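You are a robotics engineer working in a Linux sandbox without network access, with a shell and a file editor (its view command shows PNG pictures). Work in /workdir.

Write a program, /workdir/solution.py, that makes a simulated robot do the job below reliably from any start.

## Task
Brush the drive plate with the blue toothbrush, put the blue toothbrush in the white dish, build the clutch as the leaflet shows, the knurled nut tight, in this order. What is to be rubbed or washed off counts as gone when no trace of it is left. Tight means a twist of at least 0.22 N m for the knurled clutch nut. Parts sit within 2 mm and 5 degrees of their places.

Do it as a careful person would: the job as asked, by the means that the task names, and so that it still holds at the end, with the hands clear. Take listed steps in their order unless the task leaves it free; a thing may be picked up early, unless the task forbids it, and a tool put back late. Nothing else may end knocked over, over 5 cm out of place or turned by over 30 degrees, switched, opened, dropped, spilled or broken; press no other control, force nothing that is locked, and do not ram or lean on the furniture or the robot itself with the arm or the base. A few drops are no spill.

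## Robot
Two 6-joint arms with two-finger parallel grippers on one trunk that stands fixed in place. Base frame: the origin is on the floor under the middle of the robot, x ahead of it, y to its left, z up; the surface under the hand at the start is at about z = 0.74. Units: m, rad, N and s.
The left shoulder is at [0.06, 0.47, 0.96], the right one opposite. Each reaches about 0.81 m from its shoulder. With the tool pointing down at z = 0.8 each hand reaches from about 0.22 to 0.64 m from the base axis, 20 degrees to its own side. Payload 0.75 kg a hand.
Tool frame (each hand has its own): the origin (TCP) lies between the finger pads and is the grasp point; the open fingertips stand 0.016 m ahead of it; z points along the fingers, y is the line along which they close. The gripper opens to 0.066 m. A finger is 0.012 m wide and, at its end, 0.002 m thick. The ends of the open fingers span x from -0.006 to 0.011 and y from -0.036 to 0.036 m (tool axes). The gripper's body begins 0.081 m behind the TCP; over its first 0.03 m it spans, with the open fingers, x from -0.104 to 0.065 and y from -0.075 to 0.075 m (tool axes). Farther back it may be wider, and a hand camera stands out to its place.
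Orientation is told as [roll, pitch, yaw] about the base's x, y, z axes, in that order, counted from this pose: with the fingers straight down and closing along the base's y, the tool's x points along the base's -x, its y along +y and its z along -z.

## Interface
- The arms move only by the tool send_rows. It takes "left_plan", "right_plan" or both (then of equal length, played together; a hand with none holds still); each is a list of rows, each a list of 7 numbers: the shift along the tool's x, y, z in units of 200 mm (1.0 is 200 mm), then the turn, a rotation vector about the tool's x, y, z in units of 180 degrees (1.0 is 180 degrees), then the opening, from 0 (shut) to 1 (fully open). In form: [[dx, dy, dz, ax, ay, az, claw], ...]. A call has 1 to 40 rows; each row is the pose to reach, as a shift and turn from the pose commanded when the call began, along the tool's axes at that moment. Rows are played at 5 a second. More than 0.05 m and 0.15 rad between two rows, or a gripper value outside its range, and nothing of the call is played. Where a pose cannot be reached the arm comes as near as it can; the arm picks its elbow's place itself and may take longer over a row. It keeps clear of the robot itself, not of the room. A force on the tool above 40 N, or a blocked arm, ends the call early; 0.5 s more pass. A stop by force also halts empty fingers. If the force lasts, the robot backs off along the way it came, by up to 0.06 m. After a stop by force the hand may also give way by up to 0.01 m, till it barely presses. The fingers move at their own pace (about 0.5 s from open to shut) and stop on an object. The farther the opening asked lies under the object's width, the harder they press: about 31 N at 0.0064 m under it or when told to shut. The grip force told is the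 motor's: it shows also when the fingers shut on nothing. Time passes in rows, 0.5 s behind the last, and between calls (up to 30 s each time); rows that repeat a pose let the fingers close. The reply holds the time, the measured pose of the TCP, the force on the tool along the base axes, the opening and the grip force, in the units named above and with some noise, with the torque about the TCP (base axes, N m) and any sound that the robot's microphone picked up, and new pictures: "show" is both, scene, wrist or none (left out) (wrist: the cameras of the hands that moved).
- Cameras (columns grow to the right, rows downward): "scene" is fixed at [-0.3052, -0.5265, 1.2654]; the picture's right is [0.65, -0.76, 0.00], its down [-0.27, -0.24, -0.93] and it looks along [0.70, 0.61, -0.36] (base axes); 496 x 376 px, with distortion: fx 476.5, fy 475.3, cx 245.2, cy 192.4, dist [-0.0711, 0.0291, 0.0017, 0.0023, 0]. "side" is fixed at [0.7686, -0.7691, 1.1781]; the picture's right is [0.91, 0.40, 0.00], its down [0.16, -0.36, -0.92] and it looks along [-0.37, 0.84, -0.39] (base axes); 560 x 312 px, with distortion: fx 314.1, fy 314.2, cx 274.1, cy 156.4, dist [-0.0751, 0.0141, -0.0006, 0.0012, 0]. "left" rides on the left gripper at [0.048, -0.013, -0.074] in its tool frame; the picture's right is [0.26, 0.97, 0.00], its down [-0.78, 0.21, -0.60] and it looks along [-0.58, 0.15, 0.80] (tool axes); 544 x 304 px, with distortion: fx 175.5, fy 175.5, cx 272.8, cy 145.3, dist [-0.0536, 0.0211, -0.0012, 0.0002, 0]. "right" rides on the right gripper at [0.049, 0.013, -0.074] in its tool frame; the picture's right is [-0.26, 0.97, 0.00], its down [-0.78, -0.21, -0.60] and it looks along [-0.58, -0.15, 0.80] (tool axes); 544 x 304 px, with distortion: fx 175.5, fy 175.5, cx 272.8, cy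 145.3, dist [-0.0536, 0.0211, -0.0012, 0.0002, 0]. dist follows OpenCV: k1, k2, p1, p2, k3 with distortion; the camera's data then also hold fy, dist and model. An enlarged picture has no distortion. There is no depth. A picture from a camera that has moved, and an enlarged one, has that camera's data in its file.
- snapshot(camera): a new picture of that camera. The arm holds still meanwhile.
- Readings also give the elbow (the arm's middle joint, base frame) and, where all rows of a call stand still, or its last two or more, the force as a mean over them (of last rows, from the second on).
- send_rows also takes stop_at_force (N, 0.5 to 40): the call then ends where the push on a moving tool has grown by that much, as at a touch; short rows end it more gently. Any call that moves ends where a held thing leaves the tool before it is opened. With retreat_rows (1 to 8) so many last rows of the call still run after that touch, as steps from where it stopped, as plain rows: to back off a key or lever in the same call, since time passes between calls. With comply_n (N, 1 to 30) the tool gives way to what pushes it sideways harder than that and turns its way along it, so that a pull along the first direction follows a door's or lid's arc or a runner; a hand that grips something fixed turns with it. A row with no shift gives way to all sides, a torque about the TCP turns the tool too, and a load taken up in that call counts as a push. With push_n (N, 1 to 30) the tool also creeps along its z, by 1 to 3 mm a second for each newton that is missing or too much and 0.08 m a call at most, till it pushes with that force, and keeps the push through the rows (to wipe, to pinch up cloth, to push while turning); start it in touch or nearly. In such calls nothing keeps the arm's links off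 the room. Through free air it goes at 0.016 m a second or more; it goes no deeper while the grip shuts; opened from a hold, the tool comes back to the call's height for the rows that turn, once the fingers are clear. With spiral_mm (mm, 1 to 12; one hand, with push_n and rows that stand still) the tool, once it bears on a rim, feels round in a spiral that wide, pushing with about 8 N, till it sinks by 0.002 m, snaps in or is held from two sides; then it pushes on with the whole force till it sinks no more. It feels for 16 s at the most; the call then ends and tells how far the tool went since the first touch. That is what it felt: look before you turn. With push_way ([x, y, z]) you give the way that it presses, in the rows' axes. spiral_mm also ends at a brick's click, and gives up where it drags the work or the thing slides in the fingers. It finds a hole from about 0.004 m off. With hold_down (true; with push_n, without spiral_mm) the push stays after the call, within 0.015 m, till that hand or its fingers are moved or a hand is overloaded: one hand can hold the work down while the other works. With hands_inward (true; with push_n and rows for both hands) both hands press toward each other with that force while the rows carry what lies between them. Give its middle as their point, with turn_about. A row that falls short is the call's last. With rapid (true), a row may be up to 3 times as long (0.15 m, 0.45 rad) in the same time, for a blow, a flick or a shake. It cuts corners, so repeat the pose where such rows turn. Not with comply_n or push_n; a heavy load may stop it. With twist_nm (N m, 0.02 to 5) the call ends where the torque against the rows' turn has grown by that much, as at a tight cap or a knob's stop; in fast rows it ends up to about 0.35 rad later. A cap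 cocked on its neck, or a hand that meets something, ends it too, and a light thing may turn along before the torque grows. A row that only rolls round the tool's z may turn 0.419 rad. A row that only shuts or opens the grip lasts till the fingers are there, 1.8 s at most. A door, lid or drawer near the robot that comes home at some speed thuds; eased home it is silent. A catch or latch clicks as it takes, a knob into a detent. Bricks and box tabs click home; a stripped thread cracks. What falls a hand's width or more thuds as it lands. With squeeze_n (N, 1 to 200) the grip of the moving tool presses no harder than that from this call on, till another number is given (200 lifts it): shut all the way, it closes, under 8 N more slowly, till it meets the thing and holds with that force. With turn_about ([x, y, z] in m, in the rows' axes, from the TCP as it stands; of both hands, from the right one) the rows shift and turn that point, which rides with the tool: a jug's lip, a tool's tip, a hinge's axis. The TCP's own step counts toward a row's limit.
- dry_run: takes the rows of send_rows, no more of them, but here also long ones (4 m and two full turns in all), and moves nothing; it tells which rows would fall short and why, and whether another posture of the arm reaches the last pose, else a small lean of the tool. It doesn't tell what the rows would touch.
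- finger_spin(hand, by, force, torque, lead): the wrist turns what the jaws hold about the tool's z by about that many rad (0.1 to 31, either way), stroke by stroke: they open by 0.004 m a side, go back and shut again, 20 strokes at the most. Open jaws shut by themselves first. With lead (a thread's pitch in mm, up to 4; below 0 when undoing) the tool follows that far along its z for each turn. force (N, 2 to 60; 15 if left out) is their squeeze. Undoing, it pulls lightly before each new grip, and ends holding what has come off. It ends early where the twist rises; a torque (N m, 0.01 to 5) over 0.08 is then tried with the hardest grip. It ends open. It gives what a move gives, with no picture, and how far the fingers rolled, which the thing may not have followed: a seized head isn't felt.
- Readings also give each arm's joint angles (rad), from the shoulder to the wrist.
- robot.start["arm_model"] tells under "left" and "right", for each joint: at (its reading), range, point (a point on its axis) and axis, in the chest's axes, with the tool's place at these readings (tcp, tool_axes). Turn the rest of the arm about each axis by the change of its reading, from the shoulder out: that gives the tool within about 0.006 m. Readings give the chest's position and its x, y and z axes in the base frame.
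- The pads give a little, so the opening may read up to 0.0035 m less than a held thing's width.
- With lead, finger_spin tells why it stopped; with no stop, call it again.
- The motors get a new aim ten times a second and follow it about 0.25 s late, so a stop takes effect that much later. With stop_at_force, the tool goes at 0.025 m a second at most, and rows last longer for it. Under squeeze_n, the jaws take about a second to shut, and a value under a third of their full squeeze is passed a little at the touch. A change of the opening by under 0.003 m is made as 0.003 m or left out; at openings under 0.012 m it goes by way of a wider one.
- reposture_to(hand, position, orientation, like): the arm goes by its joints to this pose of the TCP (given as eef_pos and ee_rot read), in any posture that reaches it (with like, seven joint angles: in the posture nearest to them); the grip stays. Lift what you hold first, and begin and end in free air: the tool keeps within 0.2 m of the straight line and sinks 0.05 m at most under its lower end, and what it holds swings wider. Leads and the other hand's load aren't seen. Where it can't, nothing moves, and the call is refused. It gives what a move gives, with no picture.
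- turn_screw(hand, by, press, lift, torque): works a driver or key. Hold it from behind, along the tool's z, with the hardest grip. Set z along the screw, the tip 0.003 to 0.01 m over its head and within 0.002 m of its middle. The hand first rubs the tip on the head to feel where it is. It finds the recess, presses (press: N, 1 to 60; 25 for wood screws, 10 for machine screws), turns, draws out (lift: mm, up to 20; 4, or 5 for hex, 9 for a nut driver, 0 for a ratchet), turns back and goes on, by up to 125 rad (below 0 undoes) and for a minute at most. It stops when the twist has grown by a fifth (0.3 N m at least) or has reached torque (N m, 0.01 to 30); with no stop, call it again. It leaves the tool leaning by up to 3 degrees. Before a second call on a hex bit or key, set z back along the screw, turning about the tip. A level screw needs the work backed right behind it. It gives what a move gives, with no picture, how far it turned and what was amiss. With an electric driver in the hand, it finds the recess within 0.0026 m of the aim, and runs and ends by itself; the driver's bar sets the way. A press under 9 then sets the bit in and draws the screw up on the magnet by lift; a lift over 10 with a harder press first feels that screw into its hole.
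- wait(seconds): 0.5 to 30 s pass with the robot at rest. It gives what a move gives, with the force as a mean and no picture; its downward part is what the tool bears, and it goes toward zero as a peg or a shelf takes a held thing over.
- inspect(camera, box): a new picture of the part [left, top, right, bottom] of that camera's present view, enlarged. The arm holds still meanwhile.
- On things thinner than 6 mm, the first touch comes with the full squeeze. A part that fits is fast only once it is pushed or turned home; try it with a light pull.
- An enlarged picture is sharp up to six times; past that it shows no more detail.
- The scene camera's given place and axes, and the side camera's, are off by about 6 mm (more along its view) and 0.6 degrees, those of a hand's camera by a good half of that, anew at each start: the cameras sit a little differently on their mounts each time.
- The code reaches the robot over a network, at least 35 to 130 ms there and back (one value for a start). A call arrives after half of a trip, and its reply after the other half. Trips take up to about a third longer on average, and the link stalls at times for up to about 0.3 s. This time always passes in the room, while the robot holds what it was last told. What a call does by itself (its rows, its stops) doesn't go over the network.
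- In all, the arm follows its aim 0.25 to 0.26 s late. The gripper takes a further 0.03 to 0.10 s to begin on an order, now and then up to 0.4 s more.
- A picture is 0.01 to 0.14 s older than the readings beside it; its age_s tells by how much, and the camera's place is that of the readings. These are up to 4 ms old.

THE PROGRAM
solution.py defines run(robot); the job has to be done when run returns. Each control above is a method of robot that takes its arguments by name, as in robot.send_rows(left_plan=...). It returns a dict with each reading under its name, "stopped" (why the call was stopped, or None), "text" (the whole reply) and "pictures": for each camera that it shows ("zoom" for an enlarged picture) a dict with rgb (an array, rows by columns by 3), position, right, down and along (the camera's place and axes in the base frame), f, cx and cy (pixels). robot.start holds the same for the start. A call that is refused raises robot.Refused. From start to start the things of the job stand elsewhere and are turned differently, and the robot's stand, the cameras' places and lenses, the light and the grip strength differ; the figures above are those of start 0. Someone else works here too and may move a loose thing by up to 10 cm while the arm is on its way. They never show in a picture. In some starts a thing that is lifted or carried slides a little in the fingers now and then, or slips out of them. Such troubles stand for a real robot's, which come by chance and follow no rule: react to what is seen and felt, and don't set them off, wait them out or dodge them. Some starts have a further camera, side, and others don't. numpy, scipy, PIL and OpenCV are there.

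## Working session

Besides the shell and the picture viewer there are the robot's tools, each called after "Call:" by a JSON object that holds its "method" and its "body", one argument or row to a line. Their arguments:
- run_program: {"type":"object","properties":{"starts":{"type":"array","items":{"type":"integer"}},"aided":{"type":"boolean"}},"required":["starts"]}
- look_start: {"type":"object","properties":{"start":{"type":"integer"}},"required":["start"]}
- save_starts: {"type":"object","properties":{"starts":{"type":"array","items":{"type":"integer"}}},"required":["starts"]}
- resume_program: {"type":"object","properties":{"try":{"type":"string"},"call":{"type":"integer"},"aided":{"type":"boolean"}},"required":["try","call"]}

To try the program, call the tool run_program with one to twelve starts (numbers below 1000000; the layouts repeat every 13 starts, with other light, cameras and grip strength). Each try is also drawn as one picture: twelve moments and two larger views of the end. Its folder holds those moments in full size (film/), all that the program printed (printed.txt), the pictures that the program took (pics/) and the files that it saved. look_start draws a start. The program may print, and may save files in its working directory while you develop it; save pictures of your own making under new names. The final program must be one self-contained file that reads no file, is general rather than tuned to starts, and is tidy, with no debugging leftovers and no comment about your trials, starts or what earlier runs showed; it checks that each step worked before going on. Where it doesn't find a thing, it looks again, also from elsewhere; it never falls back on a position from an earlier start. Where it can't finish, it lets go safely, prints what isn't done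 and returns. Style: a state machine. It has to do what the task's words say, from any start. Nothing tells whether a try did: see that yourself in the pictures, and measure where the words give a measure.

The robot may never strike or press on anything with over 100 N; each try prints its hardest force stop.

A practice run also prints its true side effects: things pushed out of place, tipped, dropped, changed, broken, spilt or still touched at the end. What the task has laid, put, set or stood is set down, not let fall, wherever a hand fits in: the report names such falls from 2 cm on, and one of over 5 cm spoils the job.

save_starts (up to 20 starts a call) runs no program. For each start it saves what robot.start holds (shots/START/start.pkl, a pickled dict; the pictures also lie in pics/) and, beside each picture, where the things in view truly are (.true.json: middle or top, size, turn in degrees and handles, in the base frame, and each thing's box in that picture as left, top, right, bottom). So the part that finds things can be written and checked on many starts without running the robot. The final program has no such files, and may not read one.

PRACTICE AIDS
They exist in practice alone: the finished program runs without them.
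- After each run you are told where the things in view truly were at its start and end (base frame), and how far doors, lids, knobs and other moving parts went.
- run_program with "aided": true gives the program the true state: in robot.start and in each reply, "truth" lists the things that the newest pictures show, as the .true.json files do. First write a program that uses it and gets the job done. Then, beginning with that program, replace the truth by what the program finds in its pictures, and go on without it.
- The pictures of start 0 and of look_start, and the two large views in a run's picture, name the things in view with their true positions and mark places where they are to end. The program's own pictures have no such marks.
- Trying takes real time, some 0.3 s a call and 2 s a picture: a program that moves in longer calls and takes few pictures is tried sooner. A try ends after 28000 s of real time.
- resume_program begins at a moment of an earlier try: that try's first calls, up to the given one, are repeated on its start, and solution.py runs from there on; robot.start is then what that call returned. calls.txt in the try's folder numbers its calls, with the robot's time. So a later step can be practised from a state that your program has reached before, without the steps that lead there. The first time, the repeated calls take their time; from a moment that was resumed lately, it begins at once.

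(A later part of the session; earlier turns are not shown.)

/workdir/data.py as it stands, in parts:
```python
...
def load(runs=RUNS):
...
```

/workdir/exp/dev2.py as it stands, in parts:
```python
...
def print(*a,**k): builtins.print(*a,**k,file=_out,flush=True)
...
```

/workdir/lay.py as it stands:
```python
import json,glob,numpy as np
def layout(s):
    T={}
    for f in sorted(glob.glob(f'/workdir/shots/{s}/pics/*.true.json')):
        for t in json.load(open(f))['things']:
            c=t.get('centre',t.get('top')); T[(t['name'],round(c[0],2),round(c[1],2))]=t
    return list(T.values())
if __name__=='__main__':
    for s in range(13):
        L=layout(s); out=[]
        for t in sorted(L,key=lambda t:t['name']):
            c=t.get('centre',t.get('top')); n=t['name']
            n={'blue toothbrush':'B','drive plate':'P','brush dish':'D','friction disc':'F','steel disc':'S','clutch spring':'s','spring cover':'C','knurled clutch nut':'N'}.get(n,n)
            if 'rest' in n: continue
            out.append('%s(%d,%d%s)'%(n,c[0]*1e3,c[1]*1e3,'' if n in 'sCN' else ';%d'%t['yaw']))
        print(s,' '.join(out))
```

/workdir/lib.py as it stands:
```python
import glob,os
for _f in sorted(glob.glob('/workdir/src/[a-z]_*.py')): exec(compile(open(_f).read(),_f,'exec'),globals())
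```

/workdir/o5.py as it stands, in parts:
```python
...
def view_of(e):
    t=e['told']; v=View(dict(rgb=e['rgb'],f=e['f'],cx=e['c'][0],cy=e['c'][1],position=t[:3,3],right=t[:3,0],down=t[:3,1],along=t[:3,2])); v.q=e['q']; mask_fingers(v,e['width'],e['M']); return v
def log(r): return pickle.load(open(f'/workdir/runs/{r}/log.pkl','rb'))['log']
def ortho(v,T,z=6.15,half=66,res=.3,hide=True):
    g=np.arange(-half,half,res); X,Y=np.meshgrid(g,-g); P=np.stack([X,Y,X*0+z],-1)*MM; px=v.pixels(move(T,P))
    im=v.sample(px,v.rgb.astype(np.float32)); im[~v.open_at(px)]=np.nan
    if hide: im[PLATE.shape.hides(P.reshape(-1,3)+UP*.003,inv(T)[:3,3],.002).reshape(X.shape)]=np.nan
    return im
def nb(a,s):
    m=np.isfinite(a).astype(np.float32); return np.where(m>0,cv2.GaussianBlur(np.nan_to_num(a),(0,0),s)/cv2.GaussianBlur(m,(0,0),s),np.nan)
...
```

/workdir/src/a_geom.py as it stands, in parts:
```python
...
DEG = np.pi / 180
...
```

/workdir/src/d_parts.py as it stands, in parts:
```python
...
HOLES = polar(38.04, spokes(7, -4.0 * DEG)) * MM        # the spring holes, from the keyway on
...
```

View /workdir/v/a.png

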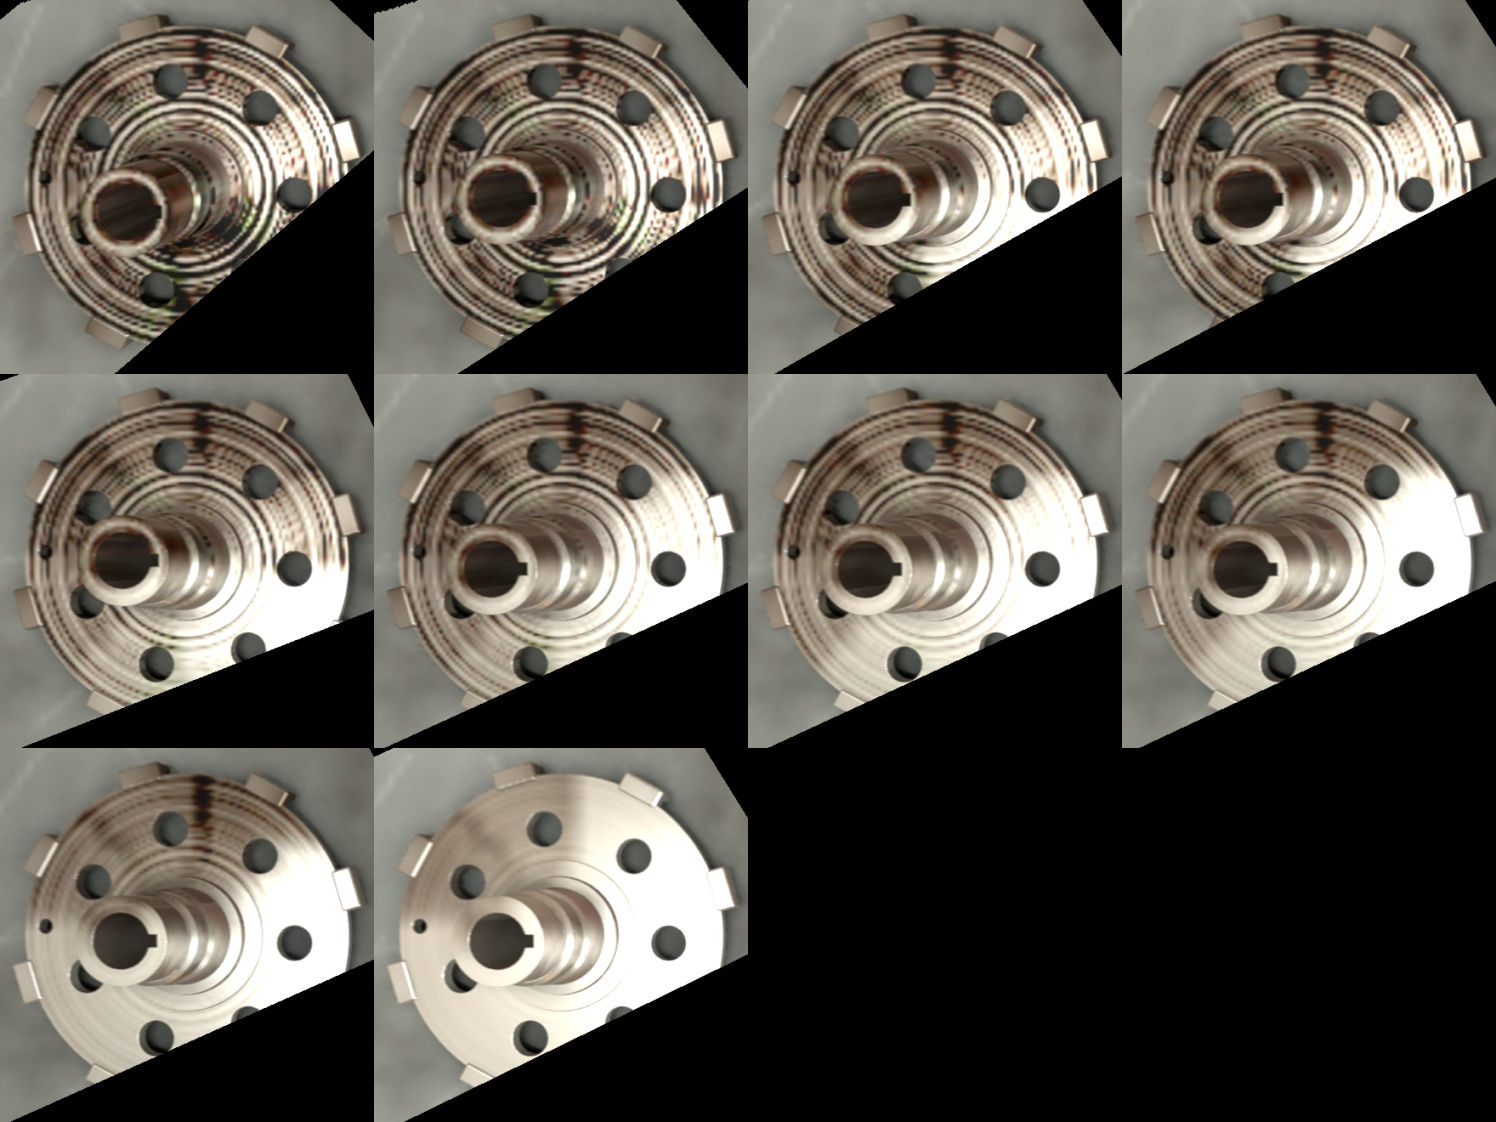

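View /workdir/v/b.png

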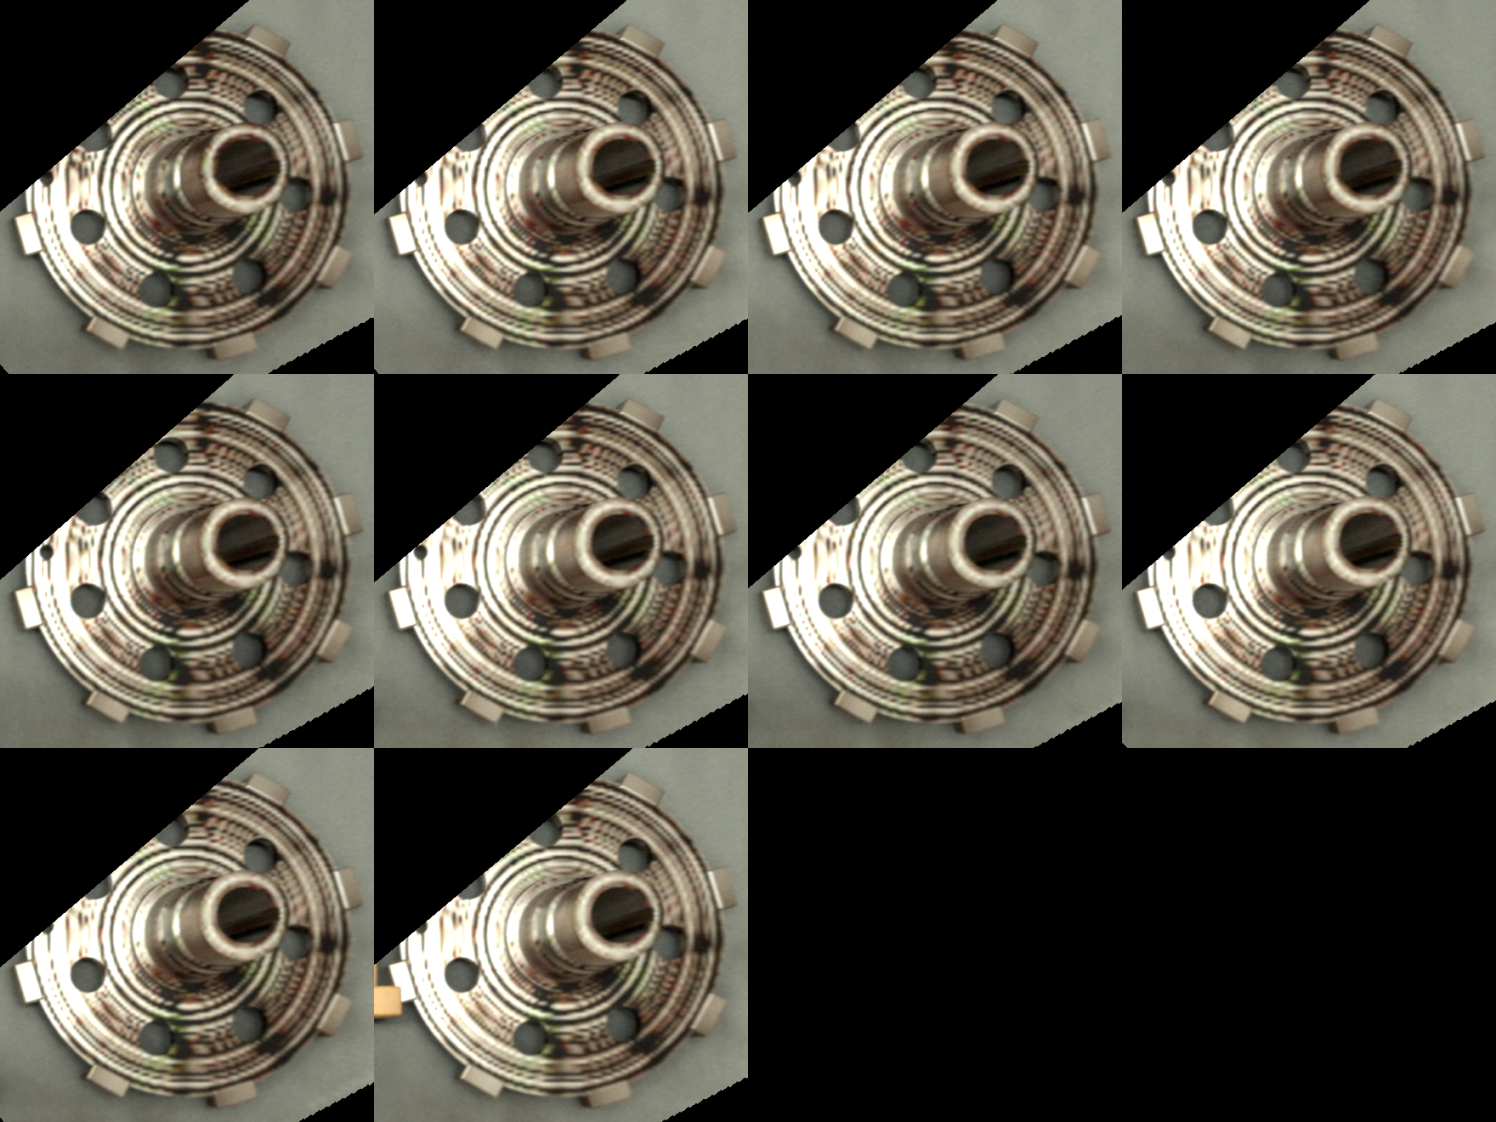

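View /workdir/v/c.png

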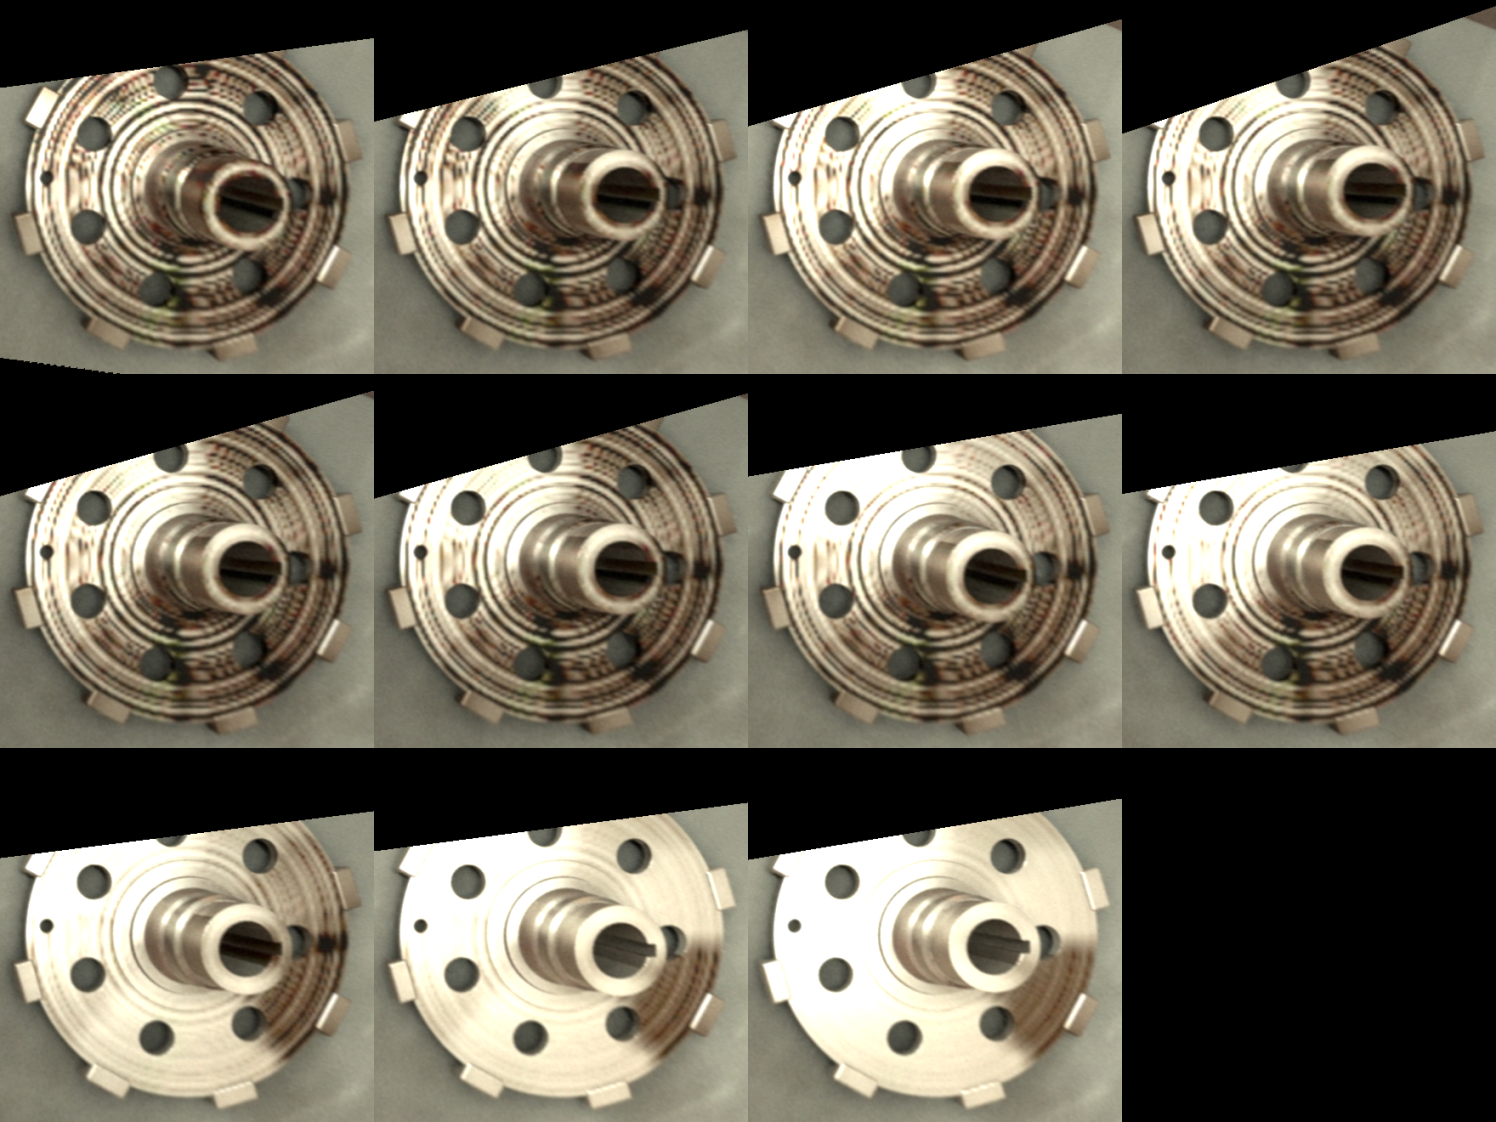

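View /workdir/runs/023_start2/film.png

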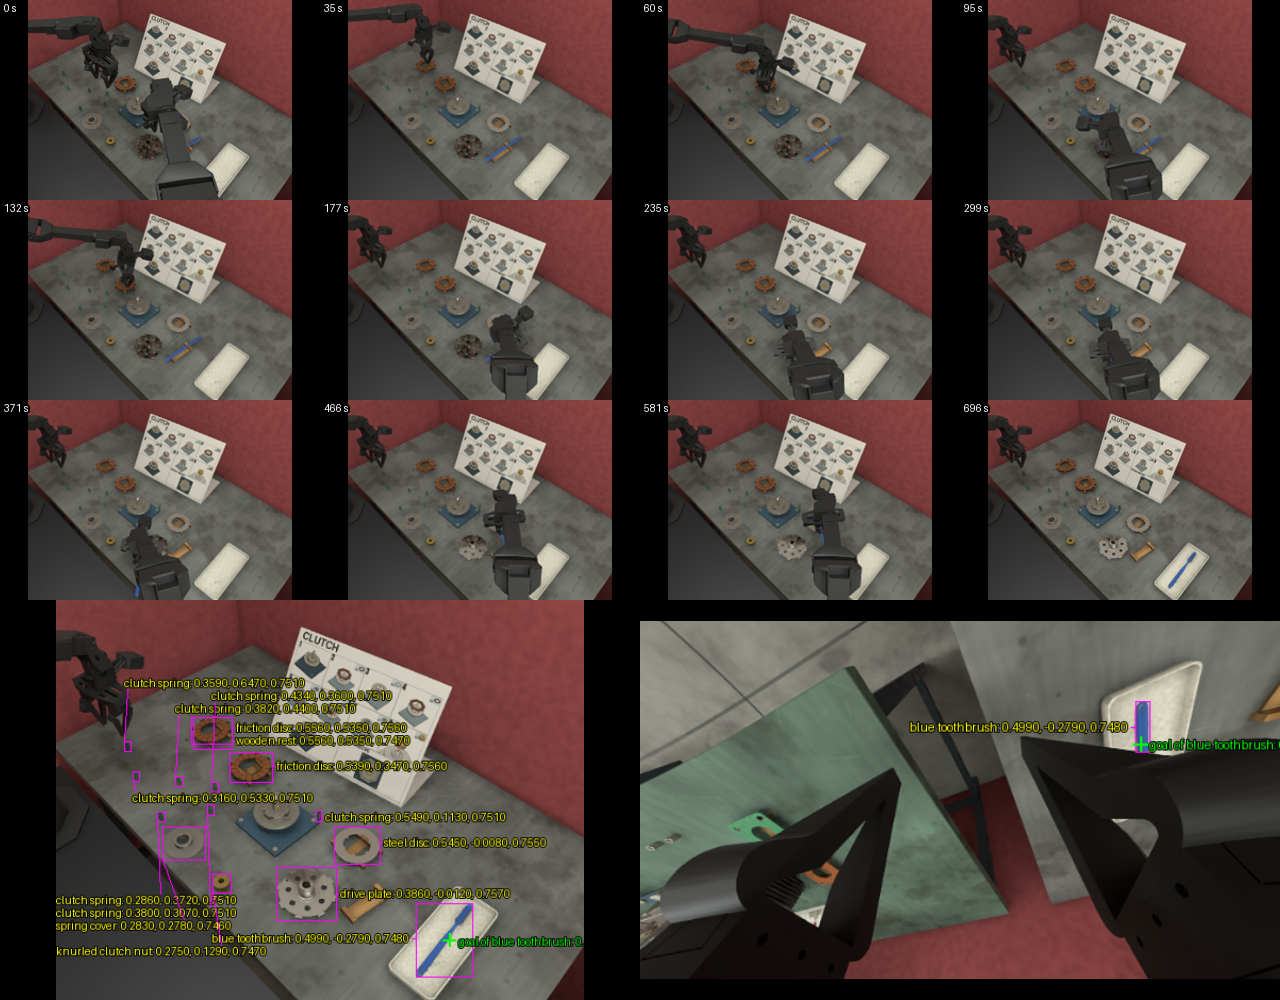

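```bash
cd /workdir; cat > o8.py <<'E'
from o5 import *
D=pickle.load(open(f'runs/{sys.argv[1]}/log.pkl','rb'))
last=None
for m in D['moves']:
    if m['hand']=='right' and m['held']=='toothbrush' and len(m['route'])==14 and np.ptp(m['route'][:,1])<1e-6:
        g=m['route'][-1]
        if last is None or m['t']-last>6: print('---')
        last=m['t']
        print('%.0f'%m['t'],(g-m['q'])/DEG,m['side'],m['force'])
print(m['lag'].T/DEG)
E
python3 o8.py 023_start2; python3 lay.py | head -60
```

```text
---
202 [ 0.07 -0.19  0.06  0.64  0.25 -0.32] [ 1.  1.  1.  1. -1. -1.] [0.3 0.4 2.5]
206 [-0.21 -0.11 -0.21  1.05  0.52 -1.05] [ 1.  1.  1.  1. -1. -1.] [0.9 1.  2. ]
209 [ 0.03 -0.14 -0.06  0.95  0.23 -0.85] [ 1.  1.  1.  1. -1. -1.] [ 0.2 -0.7  2.6]
212 [ 1.   -0.14  0.02  0.39  0.08 -0.14] [ 1.  1.  1.  1. -1. -1.] [ 1.  -2.9  2.7]
216 [ 1.09 -0.17 -0.07  0.39  0.2  -0.17] [ 1.  1.  1.  1. -1. -1.] [ 2.1 -0.8  3.7]
---
241 [-0.06 -0.13 -0.18 -0.39  0.03  0.5 ] [ 1.  1.  1.  1. -1. -1.] [-0.1 -0.4 -0.2]
244 [-0.01 -0.13 -0.09 -0.27  0.29  0.19] [ 1.  1.  1.  1. -1. -1.] [-0.6  0.1  1.4]
247 [-0.06 -0.05 -0.18 -0.32  0.29  0.29] [ 1.  1.  1.  1. -1. -1.] [1.3 0.3 1. ]
251 [-0.14 -0.05 -0.02  0.33 -0.03 -0.46] [ 1.  1.  1.  1. -1. -1.] [-2.2 -3.5  1.3]
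254 [-0.18 -0.07  0.    0.35  0.15 -0.49] [ 1.  1.  1.  1. -1. -1.] [-0.9 -1.2  0.8]
257 [-0.35 -0.03  0.06  0.32  0.05 -0.41] [ 1.  1.  1.  1. -1. -1.] [-1.1 -0.8  1.8]
261 [ 0.53 -0.1   0.19 -0.08  0.15  0.06] [ 1.  1.  1.  1. -1. -1.] [ 1.1 -1.1  2.7]
264 [ 0.33 -0.11  0.15  0.22  0.2  -0.17] [ 1.  1.  1.  1. -1. -1.] [-1.1 -3.5  4.1]
267 [ 0.66 -0.1   0.21 -0.12  0.41  0.34] [ 1.  1.  1.  1. -1. -1.] [2.7 0.6 4.4]
271 [ 0.75 -0.11  0.24  0.11  0.38  0.12] [ 1.  1.  1.  1. -1. -1.] [3.8 1.9 4.9]
274 [ 0.49 -0.04  0.17  0.37  0.29 -0.35] [ 1.  1.  1.  1. -1. -1.] [ 0.  -3.4  4.2]
---
293 [ 0.01 -0.39  0.03  0.35 -0.24 -0.31] [ 1.  1.  1.  1. -1. -1.] [-0.7 -2.5  0.9]
296 [ 0.07 -0.33  0.07  0.14 -0.34 -0.09] [ 1.  1.  1.  1. -1. -1.] [-2.  -3.4  0.7]
299 [-0.04 -0.28  0.11  0.39 -0.44 -0.16] [ 1.  1.  1.  1. -1. -1.] [-1.6 -2.4  2.7]
303 [ 0.15 -0.29  0.12 -0.24 -0.14  0.2 ] [ 1.  1.  1.  1. -1. -1.] [ 0.4 -0.2  2. ]
306 [ 0.37 -0.27  0.17  0.08 -0.11  0.11] [ 1.  1.  1.  1. -1. -1.] [-1.4 -3.5  3.7]
309 [ 0.96 -0.3   0.27  0.43 -0.11 -0.32] [ 1.  1.  1.  1. -1. -1.] [ 0.5 -3.3  3.8]
313 [ 0.72 -0.33  0.26  0.51  0.03 -0.11] [ 1.  1.  1.  1. -1. -1.] [ 2.1 -0.3  5.4]
316 [ 0.9  -0.33  0.36  0.52 -0.07 -0.11] [ 1.  1.  1.  1. -1. -1.] [ 1.3 -3.4  4.1]
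320 [ 0.7  -0.34  0.36  0.6  -0.27 -0.38] [ 1.  1.  1.  1. -1. -1.] [ 1.5 -2.1  4.4]
323 [ 0.62 -0.33  0.3   0.25 -0.02  0.28] [ 1.  1.  1.  1. -1. -1.] [ 2.8 -0.6  3.8]
326 [ 0.72 -0.26  0.18  0.32  0.05  0.04] [ 1.  1.  1.  1. -1. -1.] [ 1.4 -1.   3.5]
---
344 [-0.11 -0.03 -0.41  0.44  0.15 -0.18] [ 1.  1.  1. -1. -1.  1.] [-1.3 -3.8  1. ]
347 [ 0.09 -0.1  -0.21  0.22 -0.23  0.05] [ 1.  1.  1. -1. -1.  1.] [-0.8 -1.   0.6]
350 [ 0.16 -0.17 -0.02  0.   -0.26  0.17] [ 1.  1.  1. -1. -1.  1.] [-1.2 -2.3  0.9]
354 [-0.04 -0.11 -0.14  0.37  0.12 -0.15] [ 1.  1.  1. -1. -1.  1.] [1.  1.1 0.3]
357 [ 0.07 -0.07 -0.28  0.03  0.15  0.08] [ 1.  1.  1. -1. -1.  1.] [-0.1 -0.7  0.9]
361 [ 0.32 -0.11 -0.05  0.04  0.01  0.16] [ 1.  1.  1. -1. -1.  1.] [-0.9 -2.7  3.3]
364 [ 0.55 -0.11 -0.03  0.47 -0.03 -0.43] [ 1.  1.  1. -1. -1.  1.] [ 0.3 -2.   2.2]
367 [ 0.59 -0.12 -0.01  0.41 -0.03 -0.12] [ 1.  1.  1. -1. -1.  1.] [ 0.2 -2.8  2.6]
371 [ 0.52 -0.12 -0.04  0.54 -0.04 -0.11] [ 1.  1.  1. -1. -1.  1.] [-0.3 -3.   3.7]
374 [ 0.49 -0.16  0.03  0.39 -0.08 -0.21] [ 1.  1.  1. -1. -1.  1.] [ 0.1 -3.1  2. ]
---
390 [-0.02 -0.16 -0.23 -0.06  0.45 -0.13] [ 1.  1.  1.  1. -1. -1.] [-0.1 -0.1  1.4]
393 [-0.01 -0.44 -0.1   0.14  0.04 -0.25] [ 1.  1.  1.  1. -1. -1.] [-1.4 -1.1  1. ]
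396 [-0.08 -0.39 -0.04  0.12 -0.01 -0.31] [ 1.  1.  1.  1. -1. -1.] [-1.9 -2.2  0.2]
400 [-0.09 -0.29 -0.13  0.05  0.08 -0.26] [ 1.  1.  1.  1. -1. -1.] [-0.5 -0.6  1.7]
403 [-0.22 -0.24 -0.13  0.18  0.08 -0.31] [ 1.  1.  1.  1. -1. -1.] [-0.4 -1.6  0.7]
406 [ 0.02 -0.12 -0.16 -0.25  0.07  0.1 ] [ 1.  1.  1.  1. -1. -1.] [-2.2 -3.4  0.5]
410 [ 1.39 -0.15 -0.1   0.25  0.24 -0.35] [ 1.  1.  1.  1. -1. -1.] [ 1.2 -4.6  4.8]
413 [ 0.75 -0.22  0.11  0.25 -0.04 -0.27] [ 1.  1.  1.  1. -1. -1.] [-1.8 -5.   4. ]
416 [ 0.84 -0.3   0.18  0.03  0.34  0.1 ] [ 1.  1.  1.  1. -1. -1.] [ 1.5 -1.5  3.5]
420 [ 1.25 -0.33  0.12  0.09  0.32  0.13] [ 1.  1.  1.  1. -1. -1.] [ 1.9 -0.2  5.2]
---
434 [ 0.12 -0.35 -0.11 -0.01 -0.21 -0.25] [ 1.  1.  1. -1. -1.  1.] [-2.2 -4.9  1.1]
438 [ 0.27 -0.54  0.32 -0.03 -0.44 -0.03] [ 1.  1.  1. -1. -1.  1.] [-1.8 -1.5  1.2]
441 [ 0.36 -0.53  0.14  0.29 -0.15 -0.39] [ 1.  1.  1. -1. -1.  1.] [ 0.8 -0.9  2.4]
445 [ 0.39 -0.51  0.26  0.3  -0.29 -0.47] [ 1.  1.  1. -1. -1.  1.] [0.5 0.2 2. ]
448 [ 0.85 -0.35  0.13  0.36 -0.04 -0.21] [ 1.  1.  1. -1. -1.  1.] [3.3 3.  6. ]
---
479 [ 0.05 -0.08 -0.36 -0.05  0.04 -0.05] [ 1.  1.  1.  1. -1. -1.] [-3.6 -3.6  0.7]
482 [-0.07 -0.17 -0.28  0.06  0.23  0.01] [ 1.  1.  1.  1. -1. -1.] [-1.4 -2.   0.5]
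486 [ 0.08 -0.12 -0.26 -0.15  0.13  0.1 ] [ 1.  1.  1.  1. -1. -1.] [-1.  -0.9  1.2]
489 [-0.11 -0.37  0.16  0.04  0.05 -0.09] [ 1.  1.  1.  1. -1. -1.] [-1.3 -0.5 -0.5]
492 [-0.04 -0.23 -0.19 -0.   -0.08 -0.04] [ 1.  1.  1.  1. -1. -1.] [-3.3 -3.4  1.1]
496 [-0.05 -0.28  0.1   0.13 -0.27 -0.13] [ 1.  1.  1.  1. -1. -1.] [-2.  -1.8  1.3]
499 [-0.05 -0.18 -0.01 -0.05 -0.21 -0.03] [ 1.  1.  1.  1. -1. -1.] [-0.6 -1.4  0.3]
503 [ 0.72 -0.2   0.21  0.21 -0.49 -0.05] [ 1.  1.  1.  1. -1. -1.] [ 1.6 -0.4  4.6]
---
532 [ 0.03 -0.04 -0.54  0.19  0.21 -0.22] [ 1.  1.  1. -1. -1.  1.] [-2.4 -3.9  1.5]
535 [-0.06 -0.4   0.36  0.33 -0.53 -0.31] [ 1.  1.  1. -1. -1.  1.] [-3.4 -6.6  0.8]
538 [-0.05 -0.29 -0.16  0.15 -0.13 -0.12] [ 1.  1.  1. -1. -1.  1.] [-1.9 -2.2 -0.1]
542 [ 0.1  -0.29  0.15  0.19 -0.31 -0.22] [ 1.  1.  1. -1. -1.  1.] [0.3 0.6 0.1]
545 [ 0.23 -0.3   0.01  0.23 -0.12 -0.15] [ 1.  1.  1. -1. -1.  1.] [-0.4 -0.4  2.3]
549 [ 0.24 -0.42  0.43  0.06 -0.66 -0.14] [ 1.  1.  1. -1. -1.  1.] [-0.5 -0.3  0.8]
552 [ 0.82 -0.27  0.11  0.53  0.03 -0.16] [ 1.  1.  1. -1. -1.  1.] [4.5 4.1 4.3]
555 [ 0.05 -0.18  0.15  0.19 -0.42 -0.31] [ 1.  1.  1. -1. -1.  1.] [0.2 0.5 1.2]
559 [ 0.15 -0.34  0.41  0.53 -0.44 -0.26] [ 1.  1.  1. -1. -1.  1.] [-0.9 -2.6  2.8]
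562 [ 0.14 -0.27  0.43  0.49 -0.49 -0.2 ] [ 1.  1.  1. -1. -1.  1.] [-3.1 -7.3  3.6]
565 [ 0.43 -0.16  0.37  0.31 -0.39 -0.13] [ 1.  1.  1. -1. -1.  1.] [-0.6 -4.3  3.8]
569 [ 0.31 -0.03  0.11  0.31 -0.24 -0.14] [ 1.  1.  1. -1. -1.  1.] [-2.6 -5.2  2. ]
572 [ 1.19 -0.08  0.35  0.88 -0.24 -0.41] [ 1.  1.  1. -1. -1.  1.] [ 0.5 -4.3  3.9]
576 [ 0.68 -0.01  0.22  0.28 -0.25 -0.32] [ 1.  1.  1. -1. -1.  1.] [-2.  -5.9  3. ]
---
597 [-0.14 -0.29  0.08 -0.16  0.16  0.01] [ 1.  1.  1.  1. -1. -1.] [-2.9 -2.9  0.7]
601 [-0.03 -0.27  0.08 -0.16  0.13  0.13] [ 1.  1.  1.  1. -1. -1.] [-2.4 -3.3  0.5]
604 [ 0.22 -0.48  0.03 -0.08  0.48  0.02] [ 1.  1.  1.  1. -1. -1.] [3.9 3.4 2.6]
608 [ 0.2  -0.44 -0.07 -0.08  0.6   0.13] [ 1.  1.  1.  1. -1. -1.] [4.4 4.7 6.3]
611 [ 0.04 -0.28 -0.18 -0.13  0.51  0.38] [ 1.  1.  1.  1. -1. -1.] [-1.9 -2.   0.4]
614 [ 0.42 -0.2  -0.14 -0.25  0.36  0.17] [ 1.  1.  1.  1. -1. -1.] [-3.4 -5.3  1.4]
618 [ 0.27 -0.38  0.18  0.01  0.14  0.04] [ 1.  1.  1.  1. -1. -1.] [-0.2 -1.4  2.9]
621 [ 0.84 -0.3   0.14  0.09  0.25  0.13] [ 1.  1.  1.  1. -1. -1.] [6.3 5.6 6.5]
624 [ 0.27 -0.22  0.06 -0.12  0.22  0.2 ] [ 1.  1.  1.  1. -1. -1.] [ 1.7 -0.7  2.7]
628 [ 0.38 -0.23  0.19 -0.12  0.19  0.14] [ 1.  1.  1.  1. -1. -1.] [-0.8 -2.3  3.3]
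631 [ 0.15 -0.22  0.33  0.22  0.19  0.13] [ 1.  1.  1.  1. -1. -1.] [ 0.6 -0.1  4.5]
634 [ 0.65 -0.15  0.33  0.05  0.19  0.23] [ 1.  1.  1.  1. -1. -1.] [2.9 0.  4.8]
638 [ 1.13 -0.1   0.31  0.3   0.41  0.34] [ 1.  1.  1.  1. -1. -1.] [ 2.6 -0.2  5.4]
[[-0.16 -0.67  0.32  0.21 -0.15 -0.11]
 [ 0.09  0.84  0.25  0.08  0.16  0.1 ]]
0 B(425,-91;-1) D(516,-233;-61) s(588,644) s(304,544) s(342,492) s(517,97) s(529,368) s(641,242) s(585,112) P(376,10;92) F(624,383;-93) F(500,594;-87) N(382,213) C(434,395) S(602,32;-97)
1 B(496,-244;8) D(587,-354;-98) s(639,319) s(520,155) s(475,53) s(593,-34) s(451,93) s(409,363) s(529,0) P(462,-95;88) F(712,212;-92) F(658,427;-95) N(453,307) C(546,243) S(697,-146;-104)
2 B(462,-114;-8) D(495,-280;-87) s(316,533) s(382,440) s(549,113) s(286,372) s(434,360) s(380,307) s(359,647) P(371,3;-89) F(539,347;-101) F(556,535;-97) N(275,129) C(283,278) S(545,-8;-91)
3 B(435,-189;-3) D(545,-323;-106) s(546,233) s(427,371) s(546,371) s(494,241) P(454,-68;21) F(654,312;-79) F(682,483;-88) N(396,325) C(414,114) S(649,-62;-66) white dish(545,-323;-106)
4 B(382,-130;5) D(435,-240;-85) s(331,445) s(332,385) s(613,164) s(540,62) s(554,442) s(593,324) s(619,99) P(346,5;114) F(489,343;-109) F(534,527;-98) N(385,309) C(290,178) S(556,-21;-92)
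5 B(417,-87;-8) D(537,-224;-115) s(381,570) s(600,334) s(372,252) s(411,519) s(504,331) s(290,295) P(409,53;54) F(576,418;-83) F(565,552;-89) N(648,228) C(433,418) S(601,53;-61)
6 B(465,-189;17) D(481,-346;-78) s(355,419) s(571,395) s(367,595) s(607,345) s(401,343) s(361,107) s(604,126) P(339,-5;-13) F(508,296;-107) F(528,487;-106) N(323,326) C(333,221) S(525,-71;-101)
7 B(438,-199;-2) D(439,-312;-78) s(662,230) s(533,373) s(373,439) s(435,417) s(684,355) s(352,500) s(403,455) P(358,-50;122) F(583,262;-92) F(551,500;-71) N(636,151) C(432,319) S(556,-103;-84)
8 B(433,-212;7) D(492,-329;-84) s(279,95) s(321,332) s(327,399) s(653,209) s(318,135) s(419,440) s(409,356) P(406,-75;175) F(620,299;-79) F(537,466;-94) N(365,55) C(389,225) S(608,-97;-103)
9 B(438,-185;0) D(441,-329;-64) s(287,149) s(437,302) s(502,306) s(446,219) s(286,216) s(441,344) s(639,152) P(402,-64;71) F(579,283;-90) F(637,430;-89) N(366,304) C(369,177) S(587,-100;-97)
10 B(355,-188;-2) D(404,-291;-87) s(573,460) s(359,258) s(284,461) s(406,237) s(268,529) s(622,508) s(435,215) P(337,-42;-31) F(549,277;-75) F(456,501;-68) N(317,316) C(307,122) S(571,-51;-111)
11 B(413,-114;-2) D(495,-284;-112) s(463,261) s(323,357) s(484,411) s(564,420) s(492,331) s(487,530) s(475,295) P(414,16;-103) F(584,332;-92) F(594,521;-115) N(396,134) C(360,245) S(579,-46;-88)
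12 B(398,-86;-1) D(539,-235;-116) s(396,456) s(376,626) s(422,535) s(375,559) s(355,503) s(485,507) s(489,346) P(358,19;87) F(573,418;-86) F(579,571;-80) N(622,220) C(368,292) S(546,20;-73)
```

```bash
cd /workdir; cat > o9.py <<'E'
from o5 import *
def chroma(e):
    o=ortho(view_of(e),e['Ts'][0]); sat=np.nanmax(o,2)>248
    c=np.log(nb(o,3)[...,0]+3)-np.log(nb(o,3)[...,2]+3); c[sat]=np.nan
    face=(RR>22)&(RR<54)&(np.min([np.hypot(X-h[0]*1e3,Y-h[1]*1e3) for h in HOLES],0)>8.5)
    tab=(RR>63)
    print('table %.3f face pct'%np.nanmedian(c[tab]),np.nanpercentile(c[face],[2,10,50,90,98,100]))
    im=np.nan_to_num(128+900*(c-np.nanpercentile(c[face],15)))[...,None]*np.ones(3)
    return np.vstack([np.nan_to_num(o),im])
L=[]
for r,idx in (('023_start2',[-2,-1]),('023_start7',[-1]),('022_start2',[-1]),('022_start0',[-1])):
    E=[e for e in log(r) if e['tag']=='watch']
    L+=[chroma(E[i]) for i in idx]
M=[]
for r in('023_start2','023_start7'):
    E=[e for e in log(r) if e['tag']=='sight_drive plate'][-5:]
    M.append(np.hstack([chroma(e) for e in E]))
cv2.imwrite('v/a.png',cv2.resize(np.vstack([np.hstack(L)]+M)[:,:,::-1].clip(0,255).astype(np.uint8),None,fx=.6,fy=.6,interpolation=cv2.INTER_AREA))
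E
python3 o9.py
```

```text
table 0.064 face pct [0.   0.04 0.14 0.34 0.51 0.81]
table 0.065 face pct [0.07 0.09 0.13 0.24 0.27 0.29]
table 0.154 face pct [0.14 0.16 0.2  0.5  0.6  0.68]
table -0.007 face pct [-0.02  0.    0.06  0.09  0.1   0.12]
table 0.167 face pct [0.16 0.18 0.24 0.62 0.72 0.91]
table 0.069 face pct [0.03 0.07 0.15 0.24 0.27 0.29]
table 0.071 face pct [0.06 0.08 0.16 0.25 0.28 0.3 ]
table 0.069 face pct [0.03 0.07 0.16 0.29 0.31 0.34]
table 0.069 face pct [0.15 0.17 0.2  0.26 0.3  0.33]
table 0.075 face pct [0.05 0.08 0.18 0.28 0.3  0.32]
table 0.147 face pct [0.14 0.15 0.22 0.42 0.55 0.64]
table 0.146 face pct [0.16 0.18 0.22 0.44 0.58 0.68]
table 0.142 face pct [0.14 0.15 0.26 0.46 0.6  0.73]
table 0.145 face pct [0.2  0.23 0.27 0.5  0.66 0.78]
table 0.151 face pct [0.14 0.16 0.27 0.47 0.61 0.72]
```

View /workdir/v/a.png

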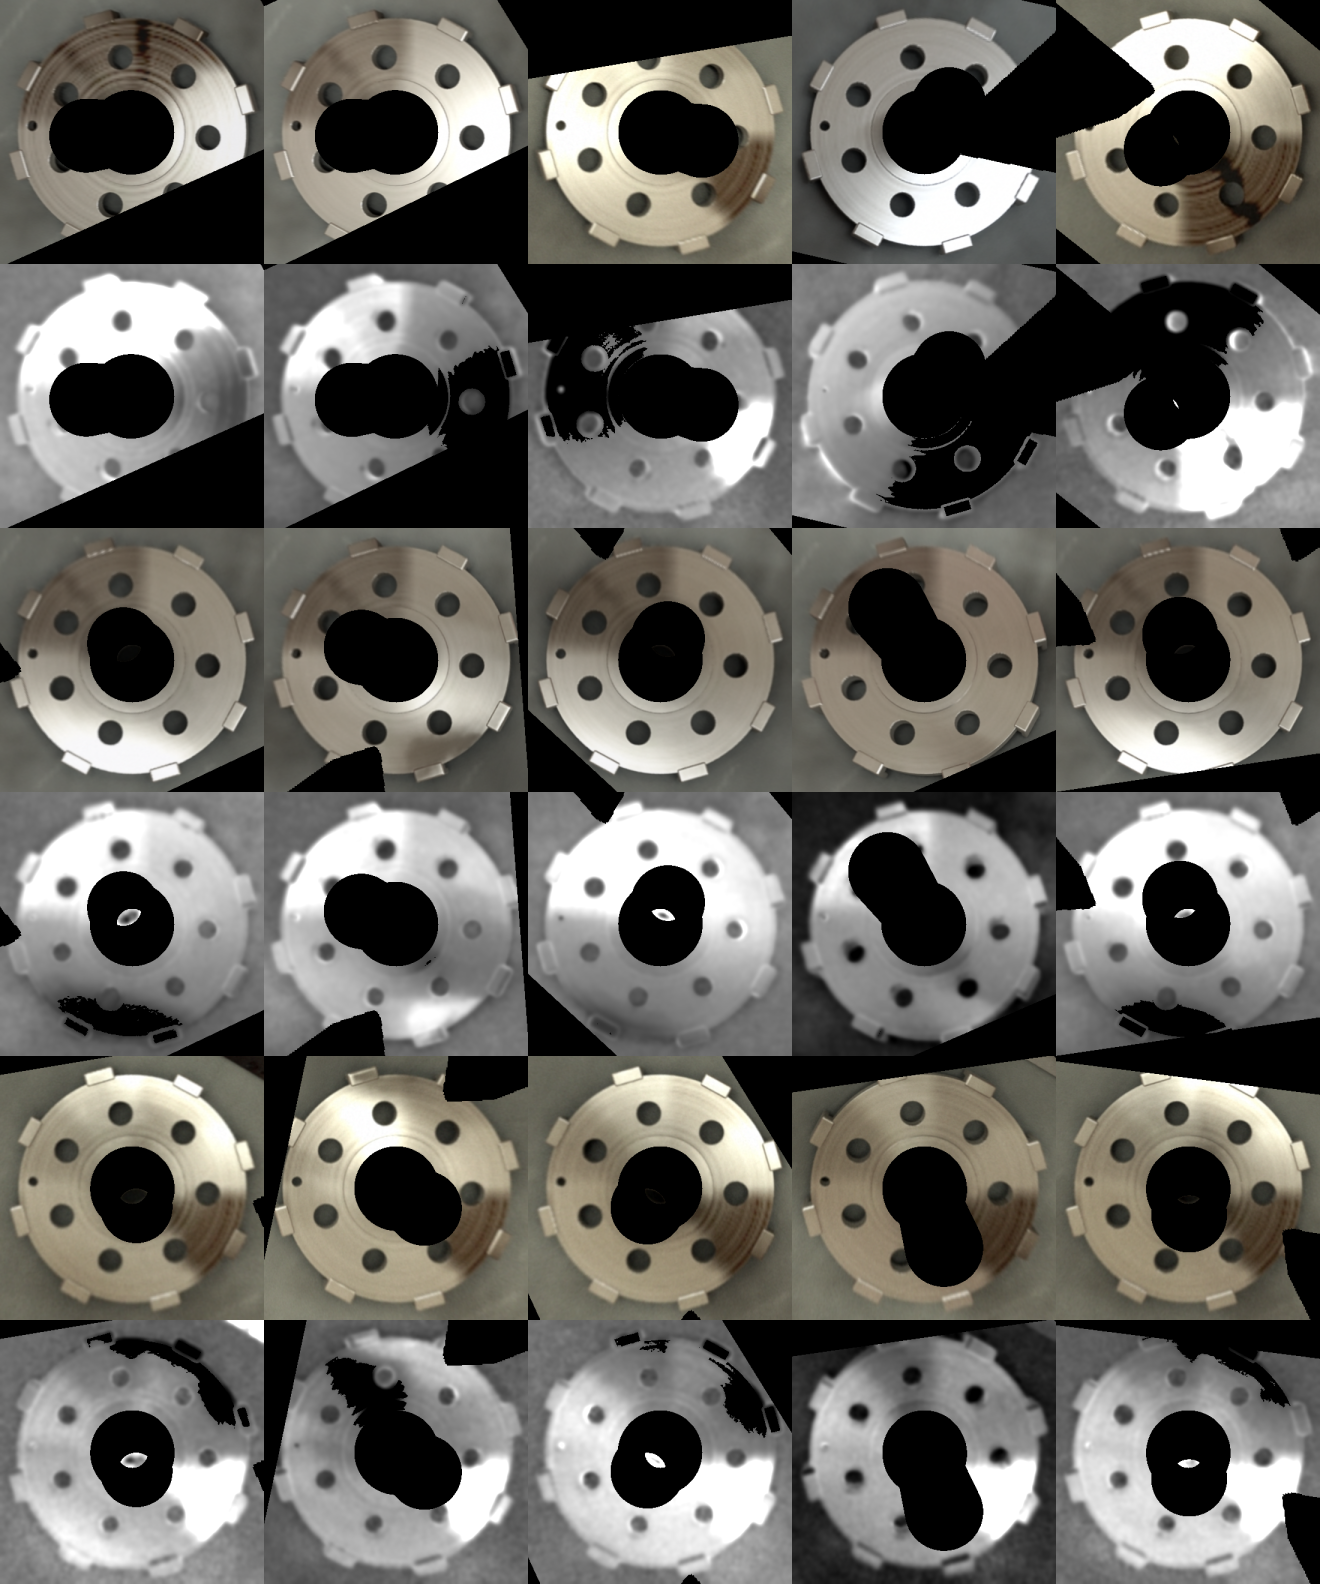

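```bash
cd /workdir
cat mock.py mk.py lib.py; ls runs/021_start0 | head -40
```

```text
"""kinematic stand-in (blank pictures): python3 mock.py layout"""
import sys,pickle,json,os,copy,numpy as np,cv2
from scipy.spatial.transform import Rotation as Ro
FD=np.diag([-1.,1,-1])
class Refused(Exception): pass
class Mock:
    Refused=Refused
    def __init__(s,lay):
        s.start=pickle.load(open(f'/workdir/shots/{lay}/start.pkl','rb')); th={}
        for c in s.start['pictures']:
            for t in json.load(open(f'/workdir/shots/{lay}/pics/000_{c}.true.json'))['things']: th[(t['name'],str(t.get('centre')))]=t
        s.start['truth']=list(th.values()); s.r={k:v for k,v in s.start.items() if k!='pictures'}; s.T={}; s.M={}; s.calls=0; s.pics=0
        for h in('left','right'):
            T=np.eye(4); T[:3,3]=s.r[h+'_eef_pos']; T[:3,:3]=Ro.from_euler('xyz',s.r[h+'_ee_rot']).as_matrix()@FD; s.T[h]=T
            p=s.start['pictures'][h]; C=np.eye(4); C[:3,3]=p['position']; C[:3,:3]=np.c_[p['right'],p['down'],p['along']]; s.M[h]=np.linalg.inv(T)@C
    def reply(s,**k):
        for h,T in s.T.items(): s.r[h+'_eef_pos']=T[:3,3].copy(); s.r[h+'_ee_rot']=Ro.from_matrix(T[:3,:3]@FD).as_euler('xyz')
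        s.calls+=1; s.r['time']+=.15; s.r['text']=''; s.r['stopped']=None; return dict(s.r,**k)
    def send_rows(s,left_plan=None,right_plan=None,**o):
        for h,plan in(('left',left_plan),('right',right_plan)):
            if plan is None: continue
            assert 1<=len(plan)<=40; last=np.eye(4)
            for row in plan:
                D=np.eye(4); D[:3,3]=np.array(row[:3])*.2; D[:3,:3]=Ro.from_rotvec(np.array(row[3:6])*np.pi).as_matrix(); d=np.linalg.inv(last)@D; last=D
                rv=Ro.from_matrix(d[:3,:3]).as_rotvec(); a=np.linalg.norm(rv); t=np.linalg.norm(d[:3,3]); k=3 if o.get('rapid') else 1
                if t>.05*k or not 0<=row[6]<=1 or (a>.15*k and not(a<.419 and np.linalg.norm(rv[:2])<1e-3 and t<1e-3)): raise Refused('row %.3f %s'%(t,rv))
            s.T[h]=s.T[h]@last; s.r[h+'_width']=row[6]*.066 if row[6]>0 else s.closed(h); n=len(plan)
        s.r['time']+=.2*n+.5; return s.reply()
    def closed(s,h):
        f=sys._getframe()
        while f:
            if f.f_code.co_name=='take' and 'grip' in f.f_locals: s.w=f.f_locals['grip'].width
            f=f.f_back
        return s.w
    def wait(s,seconds): s.r['time']+=seconds; return s.reply()
    def pic(s,cam,box=None):
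        p=dict(s.start['pictures'][cam]); s.pics+=1
        if cam in s.T:
            C=s.T[cam]@s.M[cam]; p.update(position=C[:3,3],right=C[:3,0],down=C[:3,1],along=C[:3,2],rgb=np.full_like(p['rgb'],90))
        if box is not None:
            z=p['rgb'].shape[1]/(box[2]-box[0]); p.update(f=p['f']*z,cx=(p['cx']-box[0])*z,cy=(p['cy']-box[1])*z)
        return p
    def snapshot(s,camera): return s.reply(pictures={camera:s.pic(camera)})
    def inspect(s,camera,box): return s.reply(pictures={'zoom':s.pic(camera,box)})
if __name__=='__main__':
    src=open('/workdir/solution.py').read(); os.makedirs('/tmp/mock',exist_ok=True); os.chdir('/tmp/mock'); G={}; exec(compile(src,'/workdir/solution.py','exec'),G)
    m=Mock(int(sys.argv[1]))
    if len(sys.argv)>2:
        def fake(view,shape,T,spread,others=()):
            f=G['Fit'](T,.9,100,np.eye(6)*1e6); f.score=.5; return f
        G['locate']=fake
    G['run'](m); print('time',m.r['time'],'calls',m.calls,'pics',m.pics)
"""mk.py exp/x.py : solution.py = src modules + that file"""
import sys,glob
mods=sorted(glob.glob('/workdir/src/[a-z]_*.py'))
open('/workdir/solution.py','w').write(''.join(open(f).read() for f in mods+sys.argv[1:]))
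import glob,os
for _f in sorted(glob.glob('/workdir/src/[a-z]_*.py')): exec(compile(open(_f).read(),_f,'exec'),globals())
calls.txt
d000_survey.png
d001_survey.png
d002_survey.png
d003_survey.png
d004_survey.png
d005_survey.png
d006_survey.png
d007_survey.png
d008_survey.png
d009_sight_jig.png
d010_sight_jig.png
d011_sight_jig.png
d012_sight_jig.png
d013_sight_jig.png
d014_survey.png
d015_survey.png
d016_survey.png
d017_survey.png
d018_survey.png
d019_survey.png
d020_sight_driveplate.png
d021_sight_driveplate.png
d022_sight_driveplate.png
d023_sight_driveplate.png
d024_sight_driveplate.png
d025_sight_driveplate.png
d026_sight_frictiondisc.png
d027_sight_frictiondisc.png
d028_hold_frictiondisc.png
d029_hold_frictiondisc.png
d030_hold_frictiondisc.png
d031_sight_jig.png
d032_sight_frictiondisc.png
d033_sight_steeldisc.png
d034_sight_steeldisc.png
d035_hold_steeldisc.png
d036_hold_steeldisc.png
d037_hold_steeldisc.png
d038_sight_jig.png
```

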